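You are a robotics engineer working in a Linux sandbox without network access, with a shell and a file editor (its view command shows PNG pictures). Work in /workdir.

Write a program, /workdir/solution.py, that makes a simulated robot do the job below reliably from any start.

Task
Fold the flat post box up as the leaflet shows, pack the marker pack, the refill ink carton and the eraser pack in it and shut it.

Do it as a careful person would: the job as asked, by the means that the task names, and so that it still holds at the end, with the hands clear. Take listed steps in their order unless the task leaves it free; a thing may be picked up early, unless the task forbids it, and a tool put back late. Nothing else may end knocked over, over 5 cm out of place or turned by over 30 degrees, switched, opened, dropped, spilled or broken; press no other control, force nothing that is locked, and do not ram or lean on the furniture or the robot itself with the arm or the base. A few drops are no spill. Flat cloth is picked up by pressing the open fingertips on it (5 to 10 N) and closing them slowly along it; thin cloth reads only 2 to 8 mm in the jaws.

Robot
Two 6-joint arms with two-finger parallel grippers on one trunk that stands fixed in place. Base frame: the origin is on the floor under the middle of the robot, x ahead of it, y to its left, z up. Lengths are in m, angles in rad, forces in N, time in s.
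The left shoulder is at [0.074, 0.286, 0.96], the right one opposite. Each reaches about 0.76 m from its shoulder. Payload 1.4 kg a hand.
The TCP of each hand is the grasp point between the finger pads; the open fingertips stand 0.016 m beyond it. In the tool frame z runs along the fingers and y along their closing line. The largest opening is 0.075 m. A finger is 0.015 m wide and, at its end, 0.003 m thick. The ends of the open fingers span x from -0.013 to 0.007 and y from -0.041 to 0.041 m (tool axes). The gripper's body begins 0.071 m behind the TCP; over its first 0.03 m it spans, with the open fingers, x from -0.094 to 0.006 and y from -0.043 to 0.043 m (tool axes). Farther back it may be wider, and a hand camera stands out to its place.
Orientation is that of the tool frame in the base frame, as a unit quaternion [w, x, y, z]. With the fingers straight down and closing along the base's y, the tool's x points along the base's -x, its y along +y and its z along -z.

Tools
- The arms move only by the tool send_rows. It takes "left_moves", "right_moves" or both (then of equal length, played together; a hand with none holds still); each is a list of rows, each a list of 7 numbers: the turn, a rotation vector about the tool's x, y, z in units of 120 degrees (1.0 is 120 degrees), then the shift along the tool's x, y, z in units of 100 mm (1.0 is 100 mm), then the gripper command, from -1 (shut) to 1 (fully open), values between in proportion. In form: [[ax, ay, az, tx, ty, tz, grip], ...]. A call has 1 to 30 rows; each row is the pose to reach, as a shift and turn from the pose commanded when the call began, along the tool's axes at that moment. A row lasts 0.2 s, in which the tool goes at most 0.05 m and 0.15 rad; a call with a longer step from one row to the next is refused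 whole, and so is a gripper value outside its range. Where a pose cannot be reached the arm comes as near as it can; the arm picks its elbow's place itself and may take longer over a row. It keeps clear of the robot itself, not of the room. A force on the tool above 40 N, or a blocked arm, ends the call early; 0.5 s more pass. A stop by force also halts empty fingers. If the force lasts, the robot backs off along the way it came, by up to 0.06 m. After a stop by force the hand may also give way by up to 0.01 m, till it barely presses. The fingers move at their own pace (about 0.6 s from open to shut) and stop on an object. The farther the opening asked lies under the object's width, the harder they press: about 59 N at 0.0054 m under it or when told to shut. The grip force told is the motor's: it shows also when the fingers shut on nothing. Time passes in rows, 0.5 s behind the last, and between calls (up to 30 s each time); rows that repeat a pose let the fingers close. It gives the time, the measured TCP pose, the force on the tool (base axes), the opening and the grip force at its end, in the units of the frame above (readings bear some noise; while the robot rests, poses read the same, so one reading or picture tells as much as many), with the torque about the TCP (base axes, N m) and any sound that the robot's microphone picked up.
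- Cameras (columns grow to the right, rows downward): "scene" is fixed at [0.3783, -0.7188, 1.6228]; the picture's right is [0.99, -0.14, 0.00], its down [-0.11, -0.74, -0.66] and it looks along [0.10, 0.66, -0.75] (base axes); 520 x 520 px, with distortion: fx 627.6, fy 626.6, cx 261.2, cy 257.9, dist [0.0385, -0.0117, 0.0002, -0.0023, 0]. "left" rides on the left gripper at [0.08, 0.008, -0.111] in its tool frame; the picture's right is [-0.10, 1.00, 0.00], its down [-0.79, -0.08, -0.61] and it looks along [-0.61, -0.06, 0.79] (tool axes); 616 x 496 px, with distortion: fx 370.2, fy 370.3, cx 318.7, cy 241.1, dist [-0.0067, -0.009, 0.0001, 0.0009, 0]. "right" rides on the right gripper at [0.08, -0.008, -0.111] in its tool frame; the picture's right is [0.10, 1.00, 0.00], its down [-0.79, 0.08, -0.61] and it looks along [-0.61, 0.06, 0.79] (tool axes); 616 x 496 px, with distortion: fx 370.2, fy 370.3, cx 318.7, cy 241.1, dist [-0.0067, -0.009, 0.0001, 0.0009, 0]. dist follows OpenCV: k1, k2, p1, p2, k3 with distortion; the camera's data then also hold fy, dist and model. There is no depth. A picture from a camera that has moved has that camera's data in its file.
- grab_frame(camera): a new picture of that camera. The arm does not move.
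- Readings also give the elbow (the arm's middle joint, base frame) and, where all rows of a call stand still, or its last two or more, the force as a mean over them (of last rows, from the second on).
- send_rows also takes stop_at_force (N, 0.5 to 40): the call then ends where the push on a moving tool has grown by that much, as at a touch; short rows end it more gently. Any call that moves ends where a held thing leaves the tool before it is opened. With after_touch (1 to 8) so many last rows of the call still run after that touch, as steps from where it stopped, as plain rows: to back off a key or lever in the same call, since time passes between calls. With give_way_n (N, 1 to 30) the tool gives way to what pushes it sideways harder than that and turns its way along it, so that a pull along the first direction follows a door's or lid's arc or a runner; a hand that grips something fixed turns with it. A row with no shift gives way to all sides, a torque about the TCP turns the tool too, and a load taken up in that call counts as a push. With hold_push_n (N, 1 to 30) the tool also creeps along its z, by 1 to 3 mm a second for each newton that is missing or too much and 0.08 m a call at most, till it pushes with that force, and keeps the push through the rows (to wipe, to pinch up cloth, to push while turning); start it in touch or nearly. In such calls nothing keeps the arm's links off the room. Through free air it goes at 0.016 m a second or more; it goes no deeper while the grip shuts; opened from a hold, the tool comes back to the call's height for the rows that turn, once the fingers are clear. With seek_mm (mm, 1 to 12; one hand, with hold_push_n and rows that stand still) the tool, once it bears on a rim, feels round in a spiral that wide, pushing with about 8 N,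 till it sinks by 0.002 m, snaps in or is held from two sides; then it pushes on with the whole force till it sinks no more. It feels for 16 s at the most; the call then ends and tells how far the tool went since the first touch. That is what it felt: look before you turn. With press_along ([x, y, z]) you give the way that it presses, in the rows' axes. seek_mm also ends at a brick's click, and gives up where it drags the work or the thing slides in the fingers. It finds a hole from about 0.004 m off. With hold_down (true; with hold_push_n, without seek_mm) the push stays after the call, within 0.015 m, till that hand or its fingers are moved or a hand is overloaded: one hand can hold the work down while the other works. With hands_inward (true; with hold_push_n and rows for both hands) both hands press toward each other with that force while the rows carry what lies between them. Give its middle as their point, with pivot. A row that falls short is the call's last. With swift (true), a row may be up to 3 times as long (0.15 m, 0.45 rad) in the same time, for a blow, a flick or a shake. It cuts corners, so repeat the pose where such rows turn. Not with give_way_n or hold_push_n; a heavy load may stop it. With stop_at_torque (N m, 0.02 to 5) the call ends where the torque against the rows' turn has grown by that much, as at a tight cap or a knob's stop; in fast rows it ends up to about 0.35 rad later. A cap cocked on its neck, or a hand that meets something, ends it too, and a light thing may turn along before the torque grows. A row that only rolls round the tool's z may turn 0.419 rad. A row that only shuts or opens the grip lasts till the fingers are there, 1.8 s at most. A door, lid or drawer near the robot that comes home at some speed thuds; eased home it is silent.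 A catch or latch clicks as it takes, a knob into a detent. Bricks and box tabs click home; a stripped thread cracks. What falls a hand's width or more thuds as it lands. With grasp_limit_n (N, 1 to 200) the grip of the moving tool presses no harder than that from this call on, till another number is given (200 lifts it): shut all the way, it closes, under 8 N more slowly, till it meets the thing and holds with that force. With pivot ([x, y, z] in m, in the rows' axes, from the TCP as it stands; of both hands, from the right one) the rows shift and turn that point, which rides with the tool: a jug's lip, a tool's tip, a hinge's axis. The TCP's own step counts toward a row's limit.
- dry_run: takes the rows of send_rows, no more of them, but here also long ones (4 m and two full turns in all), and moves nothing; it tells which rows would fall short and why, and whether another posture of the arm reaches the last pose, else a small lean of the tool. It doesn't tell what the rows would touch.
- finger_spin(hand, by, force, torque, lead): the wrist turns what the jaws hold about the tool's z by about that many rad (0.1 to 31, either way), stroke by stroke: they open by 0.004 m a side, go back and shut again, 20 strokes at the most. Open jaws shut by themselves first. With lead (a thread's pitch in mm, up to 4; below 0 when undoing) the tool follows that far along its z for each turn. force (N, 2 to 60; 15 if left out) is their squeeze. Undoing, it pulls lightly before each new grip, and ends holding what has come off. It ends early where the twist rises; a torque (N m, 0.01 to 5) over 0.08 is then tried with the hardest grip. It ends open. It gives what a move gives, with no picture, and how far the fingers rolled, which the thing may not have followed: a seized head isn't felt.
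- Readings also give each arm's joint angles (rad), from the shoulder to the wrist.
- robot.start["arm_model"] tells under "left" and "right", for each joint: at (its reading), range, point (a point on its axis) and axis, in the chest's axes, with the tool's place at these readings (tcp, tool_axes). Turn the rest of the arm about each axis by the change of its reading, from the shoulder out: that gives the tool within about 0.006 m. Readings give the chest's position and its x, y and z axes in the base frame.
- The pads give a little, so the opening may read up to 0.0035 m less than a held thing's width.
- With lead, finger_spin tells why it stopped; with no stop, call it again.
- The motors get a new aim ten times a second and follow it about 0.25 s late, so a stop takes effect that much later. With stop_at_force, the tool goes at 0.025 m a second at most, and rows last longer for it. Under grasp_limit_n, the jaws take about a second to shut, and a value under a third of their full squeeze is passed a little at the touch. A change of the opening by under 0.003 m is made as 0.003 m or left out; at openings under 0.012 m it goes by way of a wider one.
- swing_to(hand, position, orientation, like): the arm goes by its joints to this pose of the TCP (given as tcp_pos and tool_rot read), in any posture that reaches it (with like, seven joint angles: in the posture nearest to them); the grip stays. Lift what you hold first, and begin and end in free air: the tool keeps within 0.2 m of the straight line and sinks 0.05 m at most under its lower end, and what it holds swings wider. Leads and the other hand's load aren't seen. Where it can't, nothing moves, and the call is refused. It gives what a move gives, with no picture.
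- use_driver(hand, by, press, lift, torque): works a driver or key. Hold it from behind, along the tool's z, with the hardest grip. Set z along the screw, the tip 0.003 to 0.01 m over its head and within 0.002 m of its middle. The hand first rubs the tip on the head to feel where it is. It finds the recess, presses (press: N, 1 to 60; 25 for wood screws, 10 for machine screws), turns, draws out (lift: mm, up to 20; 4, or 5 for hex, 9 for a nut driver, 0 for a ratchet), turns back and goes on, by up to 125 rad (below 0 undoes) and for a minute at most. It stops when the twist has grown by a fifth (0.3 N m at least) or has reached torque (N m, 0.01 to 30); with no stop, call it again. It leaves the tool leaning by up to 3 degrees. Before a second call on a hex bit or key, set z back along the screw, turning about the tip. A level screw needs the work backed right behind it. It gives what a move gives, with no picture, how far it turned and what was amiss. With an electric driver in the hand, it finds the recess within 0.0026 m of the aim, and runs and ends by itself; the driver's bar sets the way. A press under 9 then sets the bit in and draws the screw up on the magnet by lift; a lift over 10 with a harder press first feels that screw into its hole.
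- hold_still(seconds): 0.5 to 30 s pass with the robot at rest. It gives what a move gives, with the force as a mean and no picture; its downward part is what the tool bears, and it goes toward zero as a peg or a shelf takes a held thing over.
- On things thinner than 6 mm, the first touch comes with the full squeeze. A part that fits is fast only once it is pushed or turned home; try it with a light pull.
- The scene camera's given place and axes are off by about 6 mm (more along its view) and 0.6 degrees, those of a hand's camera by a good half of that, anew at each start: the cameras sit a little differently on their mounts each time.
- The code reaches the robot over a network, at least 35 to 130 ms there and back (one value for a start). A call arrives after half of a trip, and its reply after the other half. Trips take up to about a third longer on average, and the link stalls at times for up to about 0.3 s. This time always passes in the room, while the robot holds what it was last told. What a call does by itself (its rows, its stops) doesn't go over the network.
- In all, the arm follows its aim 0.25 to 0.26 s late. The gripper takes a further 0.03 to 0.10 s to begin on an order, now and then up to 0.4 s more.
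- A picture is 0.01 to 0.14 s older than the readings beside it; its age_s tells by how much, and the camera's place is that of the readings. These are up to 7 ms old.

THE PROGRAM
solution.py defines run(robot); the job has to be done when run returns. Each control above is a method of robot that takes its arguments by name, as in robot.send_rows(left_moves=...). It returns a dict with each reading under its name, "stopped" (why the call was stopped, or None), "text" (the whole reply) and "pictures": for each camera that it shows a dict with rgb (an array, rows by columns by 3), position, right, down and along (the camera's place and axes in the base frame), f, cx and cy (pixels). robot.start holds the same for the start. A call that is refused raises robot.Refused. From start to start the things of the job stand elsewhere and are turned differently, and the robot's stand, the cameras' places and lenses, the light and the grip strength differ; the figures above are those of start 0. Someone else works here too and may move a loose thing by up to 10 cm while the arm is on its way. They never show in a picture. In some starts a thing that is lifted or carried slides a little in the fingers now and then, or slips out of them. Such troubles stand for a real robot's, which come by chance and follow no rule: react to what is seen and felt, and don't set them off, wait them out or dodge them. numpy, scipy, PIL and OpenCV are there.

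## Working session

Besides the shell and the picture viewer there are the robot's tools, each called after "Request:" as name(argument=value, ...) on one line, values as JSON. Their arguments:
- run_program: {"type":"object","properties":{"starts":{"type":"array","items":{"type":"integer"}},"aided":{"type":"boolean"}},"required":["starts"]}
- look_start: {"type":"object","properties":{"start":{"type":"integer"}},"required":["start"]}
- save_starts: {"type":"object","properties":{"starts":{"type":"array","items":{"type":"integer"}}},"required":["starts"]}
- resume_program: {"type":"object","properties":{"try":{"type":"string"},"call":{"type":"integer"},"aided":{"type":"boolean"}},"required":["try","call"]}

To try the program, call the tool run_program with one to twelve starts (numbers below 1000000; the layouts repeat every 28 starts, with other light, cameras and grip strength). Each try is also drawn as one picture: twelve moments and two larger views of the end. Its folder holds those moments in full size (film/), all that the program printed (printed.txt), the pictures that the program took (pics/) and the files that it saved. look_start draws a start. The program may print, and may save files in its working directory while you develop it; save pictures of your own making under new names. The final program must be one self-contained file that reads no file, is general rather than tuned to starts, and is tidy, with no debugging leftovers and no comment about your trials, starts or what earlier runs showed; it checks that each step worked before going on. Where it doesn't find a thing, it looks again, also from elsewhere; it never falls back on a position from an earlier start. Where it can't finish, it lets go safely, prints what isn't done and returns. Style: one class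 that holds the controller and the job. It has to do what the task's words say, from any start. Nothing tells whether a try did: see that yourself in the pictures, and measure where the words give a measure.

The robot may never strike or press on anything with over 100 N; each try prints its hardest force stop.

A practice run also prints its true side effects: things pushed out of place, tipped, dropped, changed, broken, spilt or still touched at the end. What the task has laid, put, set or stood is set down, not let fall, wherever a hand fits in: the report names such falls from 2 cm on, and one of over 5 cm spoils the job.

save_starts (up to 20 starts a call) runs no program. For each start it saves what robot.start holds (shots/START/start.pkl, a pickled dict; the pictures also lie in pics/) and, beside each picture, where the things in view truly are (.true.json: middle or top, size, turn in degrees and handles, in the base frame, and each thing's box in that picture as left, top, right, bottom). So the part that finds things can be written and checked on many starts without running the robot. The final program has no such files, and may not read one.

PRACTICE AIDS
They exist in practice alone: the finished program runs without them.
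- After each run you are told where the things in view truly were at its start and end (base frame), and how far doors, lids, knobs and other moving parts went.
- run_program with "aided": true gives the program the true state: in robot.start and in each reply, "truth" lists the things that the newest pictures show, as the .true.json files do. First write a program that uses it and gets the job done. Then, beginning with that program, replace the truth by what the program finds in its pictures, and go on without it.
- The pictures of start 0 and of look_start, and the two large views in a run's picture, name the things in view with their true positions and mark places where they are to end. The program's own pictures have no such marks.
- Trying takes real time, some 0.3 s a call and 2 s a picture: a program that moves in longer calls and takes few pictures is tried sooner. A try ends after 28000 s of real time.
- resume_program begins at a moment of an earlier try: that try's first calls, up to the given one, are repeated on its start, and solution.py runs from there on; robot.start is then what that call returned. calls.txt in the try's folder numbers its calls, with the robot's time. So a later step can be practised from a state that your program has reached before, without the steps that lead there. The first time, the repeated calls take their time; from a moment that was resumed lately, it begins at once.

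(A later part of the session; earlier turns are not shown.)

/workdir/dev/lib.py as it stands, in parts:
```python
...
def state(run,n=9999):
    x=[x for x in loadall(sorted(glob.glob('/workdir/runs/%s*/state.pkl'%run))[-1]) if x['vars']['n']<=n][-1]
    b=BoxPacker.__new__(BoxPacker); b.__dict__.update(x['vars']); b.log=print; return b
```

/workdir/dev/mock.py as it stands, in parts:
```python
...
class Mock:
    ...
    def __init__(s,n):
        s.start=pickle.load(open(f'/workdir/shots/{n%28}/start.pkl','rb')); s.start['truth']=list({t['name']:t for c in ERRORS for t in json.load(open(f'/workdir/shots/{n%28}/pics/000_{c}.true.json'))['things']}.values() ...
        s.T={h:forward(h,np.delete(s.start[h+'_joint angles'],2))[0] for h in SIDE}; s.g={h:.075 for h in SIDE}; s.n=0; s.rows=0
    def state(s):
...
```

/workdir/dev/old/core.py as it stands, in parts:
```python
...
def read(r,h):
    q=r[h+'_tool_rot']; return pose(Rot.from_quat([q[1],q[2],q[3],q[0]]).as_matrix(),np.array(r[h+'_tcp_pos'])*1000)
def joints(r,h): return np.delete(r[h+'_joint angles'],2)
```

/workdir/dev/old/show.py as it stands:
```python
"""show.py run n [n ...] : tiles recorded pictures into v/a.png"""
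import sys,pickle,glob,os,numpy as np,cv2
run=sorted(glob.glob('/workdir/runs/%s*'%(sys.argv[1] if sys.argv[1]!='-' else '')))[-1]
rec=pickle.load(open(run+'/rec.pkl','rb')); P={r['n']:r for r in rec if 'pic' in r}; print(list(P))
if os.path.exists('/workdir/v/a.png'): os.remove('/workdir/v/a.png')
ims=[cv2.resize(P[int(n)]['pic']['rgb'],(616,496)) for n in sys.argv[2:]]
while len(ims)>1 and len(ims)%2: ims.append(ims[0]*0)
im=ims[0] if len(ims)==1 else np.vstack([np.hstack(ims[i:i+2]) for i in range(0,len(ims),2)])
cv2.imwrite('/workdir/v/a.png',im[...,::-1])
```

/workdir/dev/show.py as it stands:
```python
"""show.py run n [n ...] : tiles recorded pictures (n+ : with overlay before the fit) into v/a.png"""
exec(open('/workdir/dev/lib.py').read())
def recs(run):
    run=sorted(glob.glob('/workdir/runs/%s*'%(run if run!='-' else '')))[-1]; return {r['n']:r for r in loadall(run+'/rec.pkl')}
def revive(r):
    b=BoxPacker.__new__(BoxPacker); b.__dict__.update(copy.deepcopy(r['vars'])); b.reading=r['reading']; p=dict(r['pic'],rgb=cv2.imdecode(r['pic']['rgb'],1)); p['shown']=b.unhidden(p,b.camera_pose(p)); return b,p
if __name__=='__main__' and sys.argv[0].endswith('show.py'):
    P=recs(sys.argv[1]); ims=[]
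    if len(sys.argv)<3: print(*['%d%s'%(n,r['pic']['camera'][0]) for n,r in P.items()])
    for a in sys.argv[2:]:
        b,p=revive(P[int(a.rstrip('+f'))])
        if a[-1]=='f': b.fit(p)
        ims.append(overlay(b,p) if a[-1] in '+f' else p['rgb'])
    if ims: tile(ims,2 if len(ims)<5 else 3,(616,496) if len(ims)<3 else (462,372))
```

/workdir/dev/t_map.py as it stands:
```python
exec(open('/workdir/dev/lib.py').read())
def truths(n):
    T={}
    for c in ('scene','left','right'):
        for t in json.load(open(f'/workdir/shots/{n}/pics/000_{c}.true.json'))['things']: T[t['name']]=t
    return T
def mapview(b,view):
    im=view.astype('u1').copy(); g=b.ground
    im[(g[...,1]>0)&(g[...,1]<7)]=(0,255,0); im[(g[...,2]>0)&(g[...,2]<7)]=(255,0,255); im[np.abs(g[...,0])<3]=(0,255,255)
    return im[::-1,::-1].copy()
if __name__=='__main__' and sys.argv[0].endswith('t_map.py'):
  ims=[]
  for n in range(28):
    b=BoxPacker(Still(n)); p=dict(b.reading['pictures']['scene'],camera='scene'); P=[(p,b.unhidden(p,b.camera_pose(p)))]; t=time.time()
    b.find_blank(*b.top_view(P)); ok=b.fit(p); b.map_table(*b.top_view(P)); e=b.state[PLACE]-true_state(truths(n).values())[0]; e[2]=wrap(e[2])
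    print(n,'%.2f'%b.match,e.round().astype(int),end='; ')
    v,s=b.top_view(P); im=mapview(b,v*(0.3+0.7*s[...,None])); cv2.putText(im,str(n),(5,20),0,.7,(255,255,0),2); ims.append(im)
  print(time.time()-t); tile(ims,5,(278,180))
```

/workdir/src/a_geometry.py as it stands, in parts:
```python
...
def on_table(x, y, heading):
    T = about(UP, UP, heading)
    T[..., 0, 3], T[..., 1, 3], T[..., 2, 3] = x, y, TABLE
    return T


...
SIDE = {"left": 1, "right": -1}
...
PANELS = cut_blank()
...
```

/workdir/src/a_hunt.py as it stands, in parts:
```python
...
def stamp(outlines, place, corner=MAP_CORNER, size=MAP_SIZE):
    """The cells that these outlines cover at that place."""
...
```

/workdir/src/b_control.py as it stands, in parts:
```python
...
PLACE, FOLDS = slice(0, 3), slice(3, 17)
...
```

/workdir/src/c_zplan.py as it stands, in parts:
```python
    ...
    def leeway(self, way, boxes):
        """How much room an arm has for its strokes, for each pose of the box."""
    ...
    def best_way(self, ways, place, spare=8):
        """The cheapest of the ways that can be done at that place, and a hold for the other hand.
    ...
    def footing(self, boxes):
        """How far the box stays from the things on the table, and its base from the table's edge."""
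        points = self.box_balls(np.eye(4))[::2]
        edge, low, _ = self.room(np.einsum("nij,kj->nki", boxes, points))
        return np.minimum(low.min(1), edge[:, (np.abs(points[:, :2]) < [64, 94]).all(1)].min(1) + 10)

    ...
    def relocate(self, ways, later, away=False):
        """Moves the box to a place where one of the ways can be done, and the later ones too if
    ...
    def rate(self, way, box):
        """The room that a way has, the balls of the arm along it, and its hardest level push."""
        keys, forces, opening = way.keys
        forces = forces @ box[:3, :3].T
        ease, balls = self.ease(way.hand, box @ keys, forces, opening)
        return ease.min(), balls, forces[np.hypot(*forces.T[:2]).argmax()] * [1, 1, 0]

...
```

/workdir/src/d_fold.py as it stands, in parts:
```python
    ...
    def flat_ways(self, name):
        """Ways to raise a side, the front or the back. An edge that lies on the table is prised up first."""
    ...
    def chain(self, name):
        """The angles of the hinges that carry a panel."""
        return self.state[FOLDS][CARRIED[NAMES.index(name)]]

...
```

```bash
cd /workdir && for s in 28 29 34; do python3 dev/lg.py 105:$s $([ $s = 28 ] && echo 494 || ([ $s = 29 ] && echo 552 || echo 487)) | cut -c1-900; done
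```

```text
### 105_start28 <496 r 0.75 [8 -1 0] lid=38(30) flap=50(56)>
lid l[-.6 0 -.8] [-55.5 40] [.7 0 -.7] @503 |half l [26 -5 77] w0/44N r [-57 34 52] w8/0N lid=54 |slide l [24 -4 77] w0/45N lid=56 |slid l [24 -4 77] w0/45N r [-57 34 52] w8/0N <518 r 0.48 [0 4 -1] flap=54?(47)> formula 59 |touch r [-15 -4 122] w55/0N flap=52 |catch r [-21 -3 106] w55/0N lid=66 |fence l w75/0N r [-21 -3 106] w55/0N |tuck r [-16 -1 64] w55/1N back=87 lid=90 flap=15 |tuck r [10 1 65] w55/0N back=90 lid=87 flap=17 |tuck r [11 3 65] w55/0N flap=15 559 REFIND <563 s 0.79 [5 -1 0] flap=2?(37)>
lid l[-.6 0 -.8] [-55.5 40] [.7 0 -.7] @572 |half l [40 -3 66] w0/43N r [-57 33 52] w6/0N lbe=98 rbe=97 rw=92 lw=92 lid=57 flap=37 |slide l [40 -4 66] w0/42N <585 r 0.63 [7 0 -0] lbe=92(98) rbe=89(97)> |slid l [40 -4 66] w0/42N r [-57 32 52] w7/0N <589 r 0.41 [2 18 -1] lid=68(57)> formula 67 |touch r [0 -8 126] w55/0N lbe=92 back=87 rbe=89 flap=40 |catch r [-4 -7 105] w55/0N back=84 lid=71 |fence l w75/0N r [-4 -6 104] w55/0N |tuck r [23 -1 65] w55/0N back=87 lid=90 flap=15 |tuck r [24 -2 65] w55/0N |tuck r [24 -3 65] w55/0N 627 REFIND
lid l[-.6 0 -.8] [-55.5 40] [.7 0 -.7] @640 |half l [37 -4 67] w0/43N r [-58 31 52] w6/0N lbe=95 back=91 rbe=94 lid=57 flap=39 |slide l [37 -4 67] w0/43N |slid l [37 -4 67] w0/43N r [-58 31 51] w6/0N formula 65 |touch r [-9 -6 125] w55/0N lbe=92 back=88 rbe=90 lid=62 flap=35 |catch r [-14 -3 104] w55/1N back=85 lid=73 |fence l w75/0N r [-14 -3 104] w55/0N |tuck r [16 -1 65] w55/0N back=87 lid=90 flap=15 |tuck r [16 1 66] w55/0N |tuck r [17 1 66] w55/0N back=90 lid=87 flap=17 695 REFIND
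lid l[-.6 0 -.8] [-55.5 40] [.7 0 -.7] @708 |half l [42 -5 64] w0/40N r [-58 30 52] w7/0N lbe=98 rbe=96 lid=56 flap=38 |slide l [37 -6 68] w0/40N lbe=96 |slid l [37 -6 68] w0/40N r [-58 30 52] w8/0N formula 64 |touch r [-11 -2 125] w55/0N lbe=92 back=88 rbe=90 lid=62 flap=34 |catch r [-17 -0 104] w55/0N back=85 lid=73 |fence l w75/0N r [-17 0 103] w55/0N |tuck r [14 3 65] w55/0N back=87 lid=90 flap=13 |tuck r [13 5 66] w55/0N |tuck r [15 5 66] w55/0N 763 REFIND
Stopped: the lid does not stay shut Not done: shutting the box.

### 105_start29 <552 s 0.64 [-10 7 0] lid=39(30) lw=92(100) rw=88(95)>
lid l[-.6 0 -.8] [-55.5 40] [.6 -.5 -.6] @562 |half l [47 48 79] w0/43N r [-45 38 53] w8/0N lid=42 |slide l [37 50 76] w0/42N lid=54 <573 r 0.51 [-8 60 14] > |slid l [37 50 76] w0/42N r [-45 38 53] w7/0N <577 r 0.00 FAILED [-62 136 13] back=88(50) lid=72(23) flap=58?(43)> 578 REFIND <581 s 0.42 [-70 116 1] > <583 l 0.00 FAILED [-71 116 1] lid=43(24)>
lid l[-.6 0 -.8] [-55.5 40] [.6 -.5 -.6] @593 |half l [39 46 79] w0/42N r [-45 40 52] w7/0N flap=43 lid=50 |slide l [35 48 76] w0/41N lid=55 <606 r 0.00 FAILED [-9 4 1] > |slid l [36 48 76] w0/41N r [-46 39 52] w6/0N <610 r 0.00 FAILED [-17 20 -1] lid=61(46)> 611 REFIND
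lid l[-.6 0 -.8] [-55.5 40] [.6 -.5 -.6] @624 |half l [45 45 76] w0/37N r [-44 36 52] w7/0N flap=48 lid=48 |slide l [39 47 74] w0/37N lid=54 <635 r 0.00 FAILED [-8 4 0] > |slid l [39 47 74] w0/37N r [-45 37 52] w7/0N formula 60 |touch r [-11 54 124] w55/1N flap=55 |catch r [-14 55 106] w55/0N back=88 flap=62 lid=64 |fence l w75/0N r [-16 55 104] w55/0N |tuck r [-8 57 57] w55/2N lbe=89 back=86 flap=103 lid=83 |hop r [-50 50 74] w66/0N flap=93 |home r [-48 51 63] w66/0N 667 REFIND <673 l 0.00 FAILED [-4 5 -1] back=52(86) lid=43(83) flap=53?(93) lw=92(99)>
lid l[-.6 0 -.8] [-55.5 40] [.6 -.5 -.6] <678 r 0.00 FAILED [-7 -1 1] > 678 REFIND <682 l 0.00 FAILED [-5 2 -2] >
lid l[-.6 0 -.8] [-55.5 40] [.6 -.5 -.6] <687 r 0.00 FAILED [-6 3 -2] > <691 l 0.00 FAILED [-6 3 -2] > @692 |half l [41 43 74] w0/43N r [-54 40 45] w9/4N lid=82 |slide l [26 45 75] w0/43N <705 r 0.44 [-18 -1 2] > |slid l [26 44 75] w0/43N r [-54 40 44] w10/4N <709 r 0.42 [-15 0 2] > formula 64 |touch r [11 51 149] w55/0N |catch r [-13 56 99] w55/0N |fence l w74/0N r [-11 56 97] w55/0N |tuck r [27 65 74] w55/0N lid=83 |tuck r [28 74 73] w55/0N |tuck r [28 74 74] w55/0N 751 REFIND <757 l 0.49 [-7 0 1] rw=91(97)>
Stopped: the lid does not stay shut Not done: shutting the box.

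### 105_start34
lid l[-.6 0 -.8] [-55.5 0] [.7 0 -.7] @496 |half l [35 -8 75] w0/42N r [-53 -7 53] w7/0N flap=55 |slide l [32 -7 75] w0/42N lid=56 <507 r 0.00 FAILED [8 1 -0] > |slid l [32 -7 75] w0/42N r [-54 -8 53] w7/0N <511 r 0.00 FAILED [7 21 -1] lid=62(48)> 512 REFIND
lid l[-.6 0 -.8] [-55.5 40] [.7 0 -.7] @524 |half l [34 -7 76] w0/42N r [-52 32 54] w7/0N lid=54 flap=58 |slide l [29 -5 78] w0/42N lid=56 |slid l [30 -5 78] w0/42N r [-53 31 54] w7/0N formula 59 |touch r [-8 -1 121] w55/1N |catch r [-13 -0 106] w55/0N back=87 lid=67 |fence l w75/0N r [-14 -0 105] w55/0N |tuck r [-22 -0 63] w55/0N lw=92 lid=89 flap=26 |hop r [-52 -3 72] w66/0N back=90 lid=76 flap=44 |home r [-55 -3 52] w66/0N lid=88 flap=11 570 spot marker r [11 4 -0] in [29 5 12] 0 0 570 REFIND <572 s 0.71 [9 5 -0] flap=22(30)>
lid l[-.6 0 -.8] [-55.5 -40] [.7 0 -.7] @581 |half l [45 -6 67] w0/39N r [-52 -49 53] w6/0N lbe=89 rbe=96 lid=58 flap=30 rw=94 |slide l [46 -6 66] w0/39N <594 r 0.00 FAILED [9 3 0] lid=52(58)> |slid l [46 -6 66] w0/39N r [-52 -49 54] w6/0N lbe=96 formula 64 |touch r [-4 -4 130] w55/0N back=89 lbe=92 rbe=92 lid=60 |catch r [-10 -3 107] w55/0N back=84 lid=71 |fence l w75/0N r [-10 -2 106] w55/0N |tuck r [13 -1 63] w55/0N back=88 lid=89 flap=9 |hop r [-42 -1 71] w66/0N back=86 lid=78 flap=34 |home r [-44 -2 52] w66/0N lid=90 flap=7 630 spot marker r [12 4 -0] in [30 5 12] 0 0 630 REFIND <632 s 0.70 [11 6 -0] lw=98(91)>
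lid l[-.6 0 -.8] [-55.5 -40] [.7 0 -.7] <640 l 0.00 FAILED [9 5 0] > 640 REFIND
lid l[-.6 0 -.8] [-55.5 -40] [.7 0 -.7] @653 |half l [46 -8 66] w0/36N r [-51 -48 54] w8/0N back=91 lbe=96 rbe=96 lid=56 flap=33 |slide l [47 -9 66] w0/36N <666 r 0.00 FAILED [10 3 0] flap=22(33)> |slid l [47 -9 66] w0/36N r [-51 -48 54] w8/0N formula 64 |touch r [-4 -2 132] w55/0N back=88 lbe=92 rbe=92 lid=61 flap=31 |catch r [-9 -2 106] w55/0N back=84 lid=71 |fence l w75/0N r [-10 -2 105] w55/0N |tuck r [16 -0 63] w55/0N back=88 lid=90 flap=10 |hop r [-45 -5 72] w66/0N back=86 lid=78 flap=31 |home r [-48 -4 52] w66/0N lid=91 flap=6 701 spot marker r [13 4 -0] in [30 5 12] 1 0 701 REFIND
Stopped: the lid does not stay shut Not done: shutting the box.
```

```bash
cd /workdir && for d in runs/099* runs/104* runs/105*; do echo -n "$(basename $d): "; for g in marker refill eraser; do grep "spot $g.* in " $d/log.txt | tail -1 | sed -E 's/.* in //; s/ +/ /g; s/\.//g' | tr '\n' ' '; done; echo -n " wings: "; grep -c '== .* wing' $d/log.txt; done; python3 dev/lg.py 105:29 270 400 | cut -c1-700; sed -n '/^559 REFIND/,/== shut/p' runs/105_start28/log.txt;  sed -n '/^570 REFIND/,/== shut/p' runs/105_start34/log.txt
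```

```text
099_start14: [28 -5 12] 1 0 [-21 38 14] 0 0 [-21 -50 11] -1 0  wings: 2
099_start16: [28 5 12] 1 0 [-17 37 14] 0 0 [-18 -43 11] 1 0  wings: 2
099_start17: [29 -2 12] -3 0 [-20 35 14] 0 0 [-21 -48 11] 1 0  wings: 2
099_start18: [ 1 3 12] 5 0 [-18 40 14] 0 0 [-16 -43 11] 1 0  wings: 2
099_start19: [30 5 12] 1 0 [-17 41 14] 0 0 [-15 -40 11] 0 0  wings: 2
099_start20: [27 -2 12] -1 0 [-21 36 14] -1 0 [-23 -37 11] 0 0  wings: 2
104_start19: [32 6 12] 3 0 [-17 42 14] 0 0 [-16 -43 11] 1 0  wings: 2
104_start22:  wings: 0
104_start23: [27 -6 12] 0 0 [-22 41 14] 0 0 [-19 -37 11] -1 0  wings: 3
104_start25: [28 -2 12] 1 0 [-19 36 14] 1 0 [-20 -38 11] 3 0  wings: 2
104_start26: [33 7 12] 4 0 [-19 39 14] 0 0 [-16 -43 11] -2 0  wings: 2
104_start27: [30 -4 12] 0 0 [-17 39 14] 0 0 [-22 -34 11] 0 0  wings: 2
105_start28: [27 2 12] 3 0 [-19 34 14] 1 0 [-21 -43 11] -1 0  wings: 2
105_start29: [28 -1 12] 3 0 [-19 35 14] 0 0 [-17 -52 11] 3 0  wings: 3
105_start30: [29 6 12] -1 0 [-18 44 14] -1 0 [-21 -38 11] -1 0  wings: 2
105_start31: [31 2 12] -2 0 [-16 38 14] -1 0 [-22 -34 11] -1 0  wings: 2
105_start32:  wings: 0
105_start33: [24 4 12] 2 0 [-27 31 14] 3 0 [-21 -48 11] 0 0  wings: 2
105_start34: [30 5 12] 1 0 [-17 44 14] 0 0 [-22 -30 11] 1 0  wings: 2
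105_start50: [31 -3 12] 0 0 [-18 39 14] 0 0 [-20 -31 11] 0 0  wings: 2

### 105_start29
inner r[0 .6 -.8] [15 92] [0 0 -1] <278 r 0.50 [-9 3 1] top=9?(1) inner=-6?(2)> @279 |over r [-65 -9 59] w60/0N top=46 ls=90 inner=11 |roll r [-52 -7 25] w30/2N top=98 front=88 inner=40 |squeeze r [-59 -7 20] w8/55N top=70 front=90 inner=110 |land l [-61 70 55] w5/0N # 309 heard: click, click |seat l [-60 71 52] w5/0N r [-61 -7 17] w14/0N top=89 inner=92
carry to [381 59 80] left 16 0 <318 l 0.75 [-6 5 1] inner=98(92)>
back l[-.2 0 -1] [-15 92] [.3 0 -.9] @330 |push l w45/7N |rock l w44/4N |prise l w44/0N back=42 flap=3 lid=14
back l[-.6 -.4 -.7] @343
carry to [358 209 7] left 16 2
left wing l[.3 -.7 -.6] [-58 -55] [0 .6 -.8] @367 |bend l w74/1N inner=93 back=1 lw=83 flap=57 lid=-2 |press l w18/1N lw=172 <379 l 0.58 [-10 6 1] lw=78(96)>
left wing l[.6 -.1 -.8] @382 |bend l w74/0N lw=96 lid=-2 |press l w17/1N lw=172 lid=-0
carry to [390 58 66] left 16 22 [490 58 138]
559 REFIND
563 look s 0.79  [ 5. -1.  0.] back=51(52) lid=53(51) flap=2?(37) lw=92 rw=92
565 look r 0.78  [8. 0. 0.] back=50(52) lid=54(51) flap=38(37) lw=91(92) rw=92(92)
way lid left [-0.6 -0.  -0.8] [-55.5  40. ] [ 0.7 -0.  -0.7]
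567 look r 0.75  [ 7. -0.  0.] 
571 look l 0.68  [ 8. -0.  0.] 
572 == shut
570 REFIND
572 look s 0.71  [ 9.  5. -0.] back=52 lid=54 flap=22(30) lw=93(92) rw=92
574 look r 0.76  [9. 5. 0.] back=52(52) lid=54(52) flap=27(30) lw=91(92) rw=94(94)
way lid left [-0.6 -0.  -0.8] [-55.5 -40. ] [ 0.7 -0.  -0.7]
576 look r 0.75  [ 9.  4. -0.] 
580 look l 0.58  [ 9.  3. -0.] 
581 == shut
```

```bash
cd /workdir && cat > /tmp/t.py <<'E'
exec(open('/workdir/dev/lib.py').read())
for run,n in (('105_start28',566),('105_start34',574)):
    b=state(run,n); b.reading={h+'_joint angles':np.insert(b.joints[h],2,0) for h in SIDE}; print(b.n,b.chain('flap'),b.state[PLACE],b.hold)
    W=b.flat_ways('back'); box=b.box
    print(len(W),[round(b.rate(w,box)[0]) for w in W])
    b.carry=lambda *a:None
    try: print(b.relocate(W,()))
    except Exception as e: print(repr(e))
E
python3 /tmp/t.py; python3 dev/show.py 105_start28 563 565 ; cp v/a.png v/b.png; python3 dev/show.py 105_start29 | tr ' ' '\n' | tail -42 | tr '\n' ' '
```

```text
566 [50.3 54.  38.1] [451.3 -90.  104.1] None
36 [-377, -290, -325, -202, -259, -94, -349, -330, -397, -327, -433, -408, -347, -245, -301, -162, -243, -60, -322, -326, -365, -279, -396, -354, -320, -201, -281, -125, -229, -32, -297, -320, -336, -283, -363, -309]
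RuntimeError('found no place where the arms reach the back')
574 [51.6 53.6 27.2] [ 372.1 -155.7  456.9] None
36 [-373, -161, -327, -116, -266, 2, -347, -322, -392, -284, -424, -326, -346, -171, -305, -134, -252, -16, -323, -316, -362, -288, -390, -283, -322, -182, -287, -151, -241, -25, -301, -312, -336, -292, -358, -283]
RuntimeError('found no place where the arms reach the back')
602s 605s 606r 607s 610r 614s 616l 619r 623l 631s 634s 635r 636s 639r 642s 644s 647s 659s 661s 665s 671s 673l 676r 678r 680s 682l 685r 687r 691l 701s 704s 705r 706s 709r 712s 714s 717s 729s 738s 749s 755s 757l 
```

```bash
cd /workdir && for d in runs/104* runs/105*; do echo "== $(basename $d)"; awk '/== eraser/{f=1} f{print} f&&/spot eraser.* in /{exit}' $d/log.txt | grep -E 'reach|lower|look|spot eraser|##' | sed -E 's/ +/ /g; s/\. /,/g; s/ F \[([^]]*)\]/ F\1/' | cut -c1-100 | tr '\n' '|'; echo; done 2>/dev/null | cut -c1-520
```

```text
== 104_start19
486 spot eraser r [-2,-2,-0.]|489 reach [-1,-2.6 3.5] [411,93,124.] |492 look r 0.63 [-5,0,0.] rw=107(94)|495 lower r [-15.1 -38.2 14.7] F 1 -7 1 w33/9N [411,92,124.] |499 look s 0.61 [-5,0,-0.] rw=107(94)|501 look l 0.58 [-5,0,0.] |501 spot eraser l [ 0,-4,-2.] in [-16,-43,11.] 1 0|
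== 104_start22

== 104_start23
511 spot eraser r [ -4,-12,0.]|514 reach [-2.2 1.2 11.5] [291,85,7.] |517 look r 0.68 [-1,-6,-0.] |520 lower r [-24.8 -44,15.6] F-1 -4 7 w33/14N [291,86,7.] |524 look s 0.77 [-1,-7,-0.] |526 look l 0.68 [-1,-7,-0.] |526 spot eraser l [ -0,-10,1.] in [-19,-37,11.] -1 0|
== 104_start25
434 spot eraser l [-2,-8,1.]|437 reach [-1,-1.5 17.2] [459,99,171.] |443 lower l [-19.7 -35.6 16.6] F 4 -2 6 w35/9N [461,97,171.] |449 look l 0.59 [-1,-2,-0.] |449 spot eraser l [ 2,-2,-2.] in [-20,-38,11.] 3 0|
== 104_start26
533 spot eraser r [ 10,-14,-1.]|536 reach [0.4 1.4 8.6] [351,164,96.] |539 look r 0.68 [14,-7,-0.] |542 lower r [-25.9 -51.5 14.1] F-1 0 2 w33/14N [351,163,96.] |546 look s 0.67 [ 13,-10,1.] |548 look l 0.69 [14,-9,-0.] |548 spot eraser l [ 19,-13,-5.] in [-16,-43,11.] -2 0|
== 104_start27
457 spot eraser r [ 5,-8,-0.]|460 reach [-0.8 -1.5 5,] [361,20,105.] |463 look r 0.67 [ 1,-6,0.] |466 lower r [-27.7 -34.5 6.5] F 5 -9 2 w33/15N [362,19,105.] |470 look s 0.00 FAILED [-1,-2,1.] |472 look l 0.72 [ 0,-6,-0.] |472 spot eraser l [ 2,-10,3.] in [-22,-34,11.] 0 0|
== 105_start28
450 spot eraser r [ 6,-2,1.]|453 reach [ 0.7 -0.2 13,] [436,-51,103.] |456 look r 0.63 [ 7,-0,0.] |459 lower r [-22.5 -48.9 14,] F-1 0 4 w35/10N [436,-51,103.] |463 look s 0.68 [ 9,-3,1.] |465 look r 0.70 [ 8,-1,0.] |465 spot eraser r [ 6,-0,2.] in [-21,-43,11.] -1 0|
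== 105_start29
500 spot eraser l [-4,1,1.]|502 spot eraser l [-1,4,1.]|505 reach [ 2.9 2.4 17.1] [ 426,108,-137.] |508 look l 0.61 [-9,5,1.] |511 lower l [-16,-54.4 16.3] F 2 -6 8 w35/10N [ 443,100,-138.] |515 look s 0.76 [-9,3,0.] |517 look l 0.69 [-9,3,1.] |517 spot eraser l [-5,2,1.] in [-17,-52,11.] 3 0|
== 105_start30
513 spot eraser r [10,-3,-1.]|515 spot eraser r [10,-2,0.]|518 reach [1.3 0.4 7.1] [335,62,45.] |521 look r 0.71 [10,-1,-0.] |524 lower r [-15.6 -41.9 8.7] F-1 -1 5 w33/15N [335,61,45.] |528 look s 0.73 [12,-3,-1.] |530 look l 0.72 [11,-3,-1.] |530 spot eraser l [12,-6,2.] in [-21,-38,11.] -1 0|
== 105_start31
460 spot eraser r [0,3,1.]|463 reach [-0.8 -2.1 5.2] [360,-76,102.] |469 lower r [-18.5 -31.8 7.5] F-2 1 4 w33/8N [360,-77,102.] |475 spot eraser r [ 1,1,-0.] in [-21,-34,11.] 0 0|
== 105_start32

== 105_start33
446 spot eraser r [-9,-2,0.]|449 reach [-1.8 -1.1 5.9] [387,11,87.] |452 look r 0.63 [-7,2,0.] |455 lower r [-19.3 -33.4 16.5] F 3 -5 7 w33/14N [387,11,87.] |459 look s 0.00 FAILED [-6,5,1.] |461 look l 0.73 [-7,2,0.] |461 spot eraser l [-4,-2,0.] in [-21,-48,11.] 0 0|
== 105_start34
443 spot eraser r [10,1,-0.]|446 reach [ 0.8 -1.7 5.6] [351,-97,107.] |449 look r 0.47 [ 9,-3,0.] |452 lower r [-23.5 -41.1 7.4] F 0 -1 1 w33/14N [ 351,-101,106.] |456 look s 0.74 [ 8,3,-0.] |458 look r 0.63 [ 8,3,-0.] |458 spot eraser r [10,2,-0.] in [-22,-30,11.] 1 0|
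== 105_start50
447 spot eraser r [ 6,-0,0.]|450 reach [ 0.5 -0.7 6,] [ 432,-106,-173.] |456 lower r [-27.4 -33.3 7.6] F-5 -3 2 w33/14N [ 432,-106,-173.] |460 look s 0.73 [ 7,2,-0.] |462 look r 0.73 [ 7,1,-0.] |462 spot eraser r [ 8,2,-3.] in [-20,-31,11.] 0 0|
```

```bash
cd /workdir && for d in runs/099* runs/104* runs/105*; do echo -n "$(basename $d | sed s/_start/:/): "; awk '/== .* wing/{f=1; k=0} f&&/ press /{printf "%s ", $0; k=1} f&&k&&/ look /{printf "%s | ", $0; f=0}' $d/log.txt | sed -E 's/ +/ /g; s/ F \[[^]]*\]//g; s/\[[^]]*\]//g; s/(back|lid|flap|inner|top|[lr]be|[lr]s|[lr]fe)=-?[0-9]+\??(\(-?[0-9]+\))?//g; s/[0-9]+ (press|look) [lr]//g; s/ +/ /g'; echo; done; python3 dev/show.py 105_start32 9 14 44+ 51+
```

```text
099:14:  w20/1N lw=172 0.82 lw=92(94) | w18/2N rw=172 0.77 rw=93(94) | 
099:16:  w18/3N lw=172 0.54 lw=81(96) | w17/0N rw=172 0.70 rw=93(96) | 
099:17:  w18/1N lw=172 0.86 lw=94(96) | w18/2N rw=172 0.67 rw=111(94) | 
099:18:  w18/1N rw=172 0.70 rw=91(93) | w20/1N lw=172 0.66 lw=93(94) | 
099:19:  w18/1N lw=172 0.80 lw=92(95) | w20/1N rw=172 0.69 rw=91(93) | 
099:20:  w20/1N lw=172 0.81 lw=92(94) | w19/1N rw=172 0.64 rw=110(95) | 
104:19:  w20/1N lw=172 0.77 lw=91(94) | w20/1N rw=172 0.62 rw=108(94) | 
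104:22: 
104:23:  w18/1N lw=172 0.83 lw=92(94) | w22/23N rw=158 0.64 rw=0(85) | 
104:25:  w17/1N lw=172 0.69 lw=92(93) | w17/2N rw=172 0.67 rw=94(95) | 
104:26:  w17/1N lw=172 0.83 lw=95(96) | w18/0N rw=172 0.72 rw=94(95) | 
104:27:  w20/1N lw=172 0.85 lw=93(95) | w19/13N rw=172 0.72 rw=91(94) | 
105:28:  w18/2N lw=172 0.74 lw=93(94) | w18/1N rw=172 0.71 rw=92(94) | 
105:29:  w18/1N lw=172 0.58 lw=78(96) | w17/1N lw=172 0.73 lw=98(100) | w17/1N rw=172 0.73 rw=107(95) | 
105:30:  w17/2N lw=172 0.78 lw=95(96) | w18/2N rw=172 0.75 rw=93(96) | 
105:31:  w17/2N lw=172 0.84 lw=94(96) | w18/1N rw=172 0.75 rw=94(96) | 
105:32: 
105:33:  w18/2N lw=172 0.85 lw=94(96) | w18/1N rw=172 0.79 rw=92(95) | 
105:34:  w19/1N lw=172 0.83 lw=89(94) | w18/2N rw=172 0.73 rw=93(96) | 
105:50:  w20/1N rw=172 0.74 rw=90(94) | w20/13N lw=171 0.73 lw=92(92) | 
```

View /workdir/v/a.png

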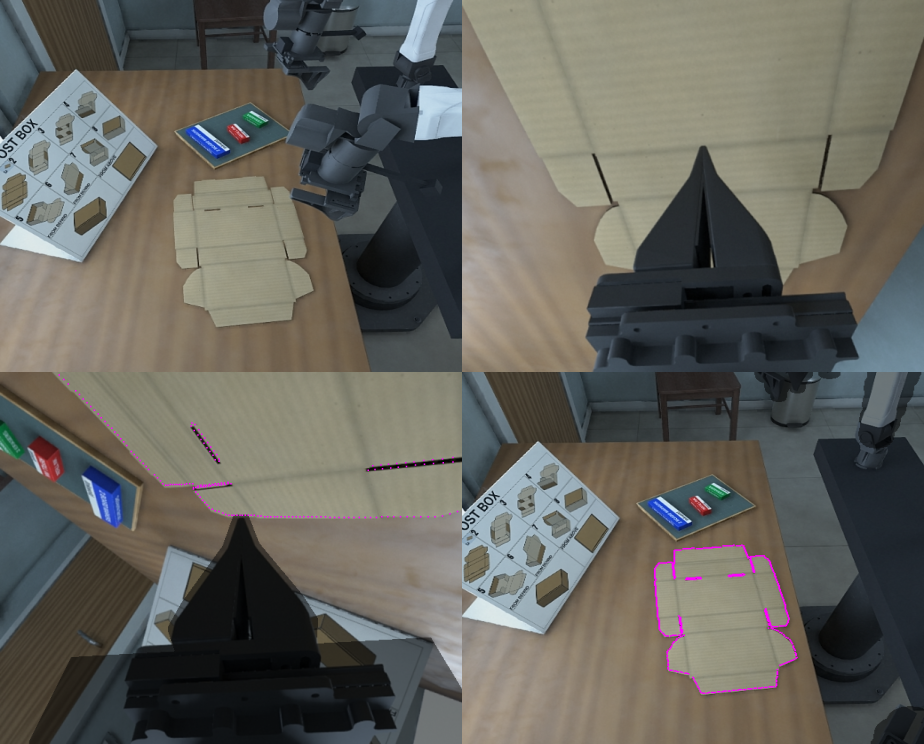

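```bash
cd /workdir && cat > /tmp/t.py <<'E'
exec(open('/workdir/dev/t_map.py').read().split('if __name')[0])
b=state('105_start32',12); b.reading={h+'_joint angles':np.insert(b.joints[h],2,0) for h in SIDE}; print(b.n,b.state[PLACE],b.tray)
im=mapview(b,np.dstack([stamp([p[3] for p in PANELS.values()],b.state[PLACE])*120]*3)); cv2.imwrite('/workdir/v/b.png',cv2.resize(im,None,fx=2,fy=2)[...,::-1])
steps=np.indices((13,17)).reshape(2,-1).T-(10,8); places=b.state[PLACE]+np.c_[steps*25,0*steps[:,0]]; boxes=on_table(*places.T)
print('y',places[:17,1].round())
F=b.footing(boxes).reshape(13,17)
for n in('left side','right side'):
    W=b.flat_ways(n); Lw=np.max([b.leeway(w,boxes) for w in W],0).reshape(13,17); print(n)
    for i in range(13): print('%4d'%places[i*17,0],' '.join('  .' if f<8 else '%3d%s'%(max(l,-99),'') for f,l in zip(F[i],Lw[i])),' | ',' '.join('.' if f<8 or l<0 else str(sum(b.best_way(W,places[i*17+j],s)[0] is not None for s in(0,3,8,16))) for j,(f,l) in enumerate(zip(F[i],Lw[i]))))
E
python3 /tmp/t.py; ls /tmp/mock/4/log.txt && head -5 /tmp/mock/4/log.txt; grep -h carry runs/0*_start4/log.txt | head -5
```

```text
12 [520.6 116.5  95.4] [ 516. -248.   35.]
y [-83. -58. -33.  -8.  17.  42.  67.  92. 117. 142. 167. 192. 217. 242. 267. 292. 317.]
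left side
 270   .   .   .   .   .   .   .   .   .   .   .   .   .   .   .   .   .  |  . . . . . . . . . . . . . . . . .
 295   .   .   .   .   .   .   .   .   .   .   .   .   .   .   .   .   .  |  . . . . . . . . . . . . . . . . .
 320   .   .   .   .   .   .   .   .   .   .   .   .   .   .   .   .   .  |  . . . . . . . . . . . . . . . . .
 345   .   .   .   .   .   .   .   .   .   .   .   .   .   .   .   .   .  |  . . . . . . . . . . . . . . . . .
 370   .   .   .   .   .   .   .   .   .   .   .   .   .   .   .   .   .  |  . . . . . . . . . . . . . . . . .
 395   .   .   .   .   .   .   .   .   .   .   .   .   .   .   .   .   .  |  . . . . . . . . . . . . . . . . .
 420   .   .   .   .   . -28 -28 -28 -14 -17 -17 -11 -28 -28 -28 -28   0  |  . . . . . . . . . . . . . . . . 0
 445   .   .   .   .   .   .  -4  -4   0  -1  -4  -4  -4  -4  -4  -4   0  |  . . . . . . . . . . . . . . . . 0
 470   .   .   .   .   .   .   .  20  19  14   9   7   6   5   4   2   1  |  . . . . . . . 2 2 2 0 0 0 0 0 0 0
 495   .   .   .   .   .   .   .  16  16  10   8   7   5   4   2   1   0  |  . . . . . . . 0 0 0 0 0 0 0 0 0 0
 520   .   .   .   .   .   .   .  14  13   9   7   5   4   2   1   0   0  |  . . . . . . . 0 0 0 0 0 0 0 0 0 0
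 545   .   .   .   .   .   .   .  12   7   6   5   4   2   1   0   0   0  |  . . . . . . . 0 0 0 0 0 0 0 0 0 0
 570   .   .   .   .   .   .   .   7   6   5   3   2   1   0   0   0   0  |  . . . . . . . 0 0 0 0 0 0 0 0 0 0
right side
 270   .   .   .   .   .   .   .   .   .   .   .   .   .   .   .   .   .  |  . . . . . . . . . . . . . . . . .
 295   .   .   .   .   .   .   .   .   .   .   .   .   .   .   .   .   .  |  . . . . . . . . . . . . . . . . .
 320   .   .   .   .   .   .   .   .   .   .   .   .   .   .   .   .   .  |  . . . . . . . . . . . . . . . . .
 345   .   .   .   .   .   .   .   .   .   .   .   .   .   .   .   .   .  |  . . . . . . . . . . . . . . . . .
 370   .   .   .   .   .   .   .   .   .   .   .   .   .   .   .   .   .  |  . . . . . . . . . . . . . . . . .
 395   .   .   .   .   .   .   .   .   .   .   .   .   .   .   .   .   .  |  . . . . . . . . . . . . . . . . .
 420   .   .   .   .   . -61 -63 -62 -61 -63 -52  -7  -6  -4 -11 -30 -49  |  . . . . . . . . . . . . . . . . .
 445   .   .   .   .   .   . -88 -78 -70 -65  -6  -5  -3 -10 -28 -46 -65  |  . . . . . . . . . . . . . . . . .
 470   .   .   .   .   .   .   . -99 -99  -7  -6  -4 -11 -28 -45 -63 -82  |  . . . . . . . . . . . . . . . . .
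 495   .   .   .   .   .   .   . -99   0  -8  -7 -14 -30 -46 -63 -81 -99  |  . . . . . . . . . . . . . . . . .
 520   .   .   .   .   .   .   .  -4  -4  -3 -18 -33 -49 -65 -82 -99 -99  |  . . . . . . . . . . . . . . . . .
 545   .   .   .   .   .   .   .  -5 -10 -24 -38 -53 -68 -84 -99 -99   0  |  . . . . . . . . . . . . . . . . 0
 570   .   .   .   .   .   .   . -19 -32 -45 -59 -73 -88 -99 -99   0   0  |  . . . . . . . . . . . . . . . 0 0
/tmp/mock/4/log.txt
carry to [439.  69.  95.] left 3 15 
way left side right [-0.  -0.2 -1. ] [-10.  -58.5] [-0.6 -0.1 -0.8]
10 == left side
carry to [464. 119. 167.] left 16 0 
way right side left [ 0.   0.2 -1. ] [20.  33.5] [-0.3 -0.4 -0.9]
carry to [440.  87.  95.] left 16 0 
carry to [440.  87.  95.] left 16 3 
carry to [415.  87.  95.] left 16 6 
carry to [417. 161.  93.] left 16 2 
carry to [422. 140. 162.] left 16 0 
```

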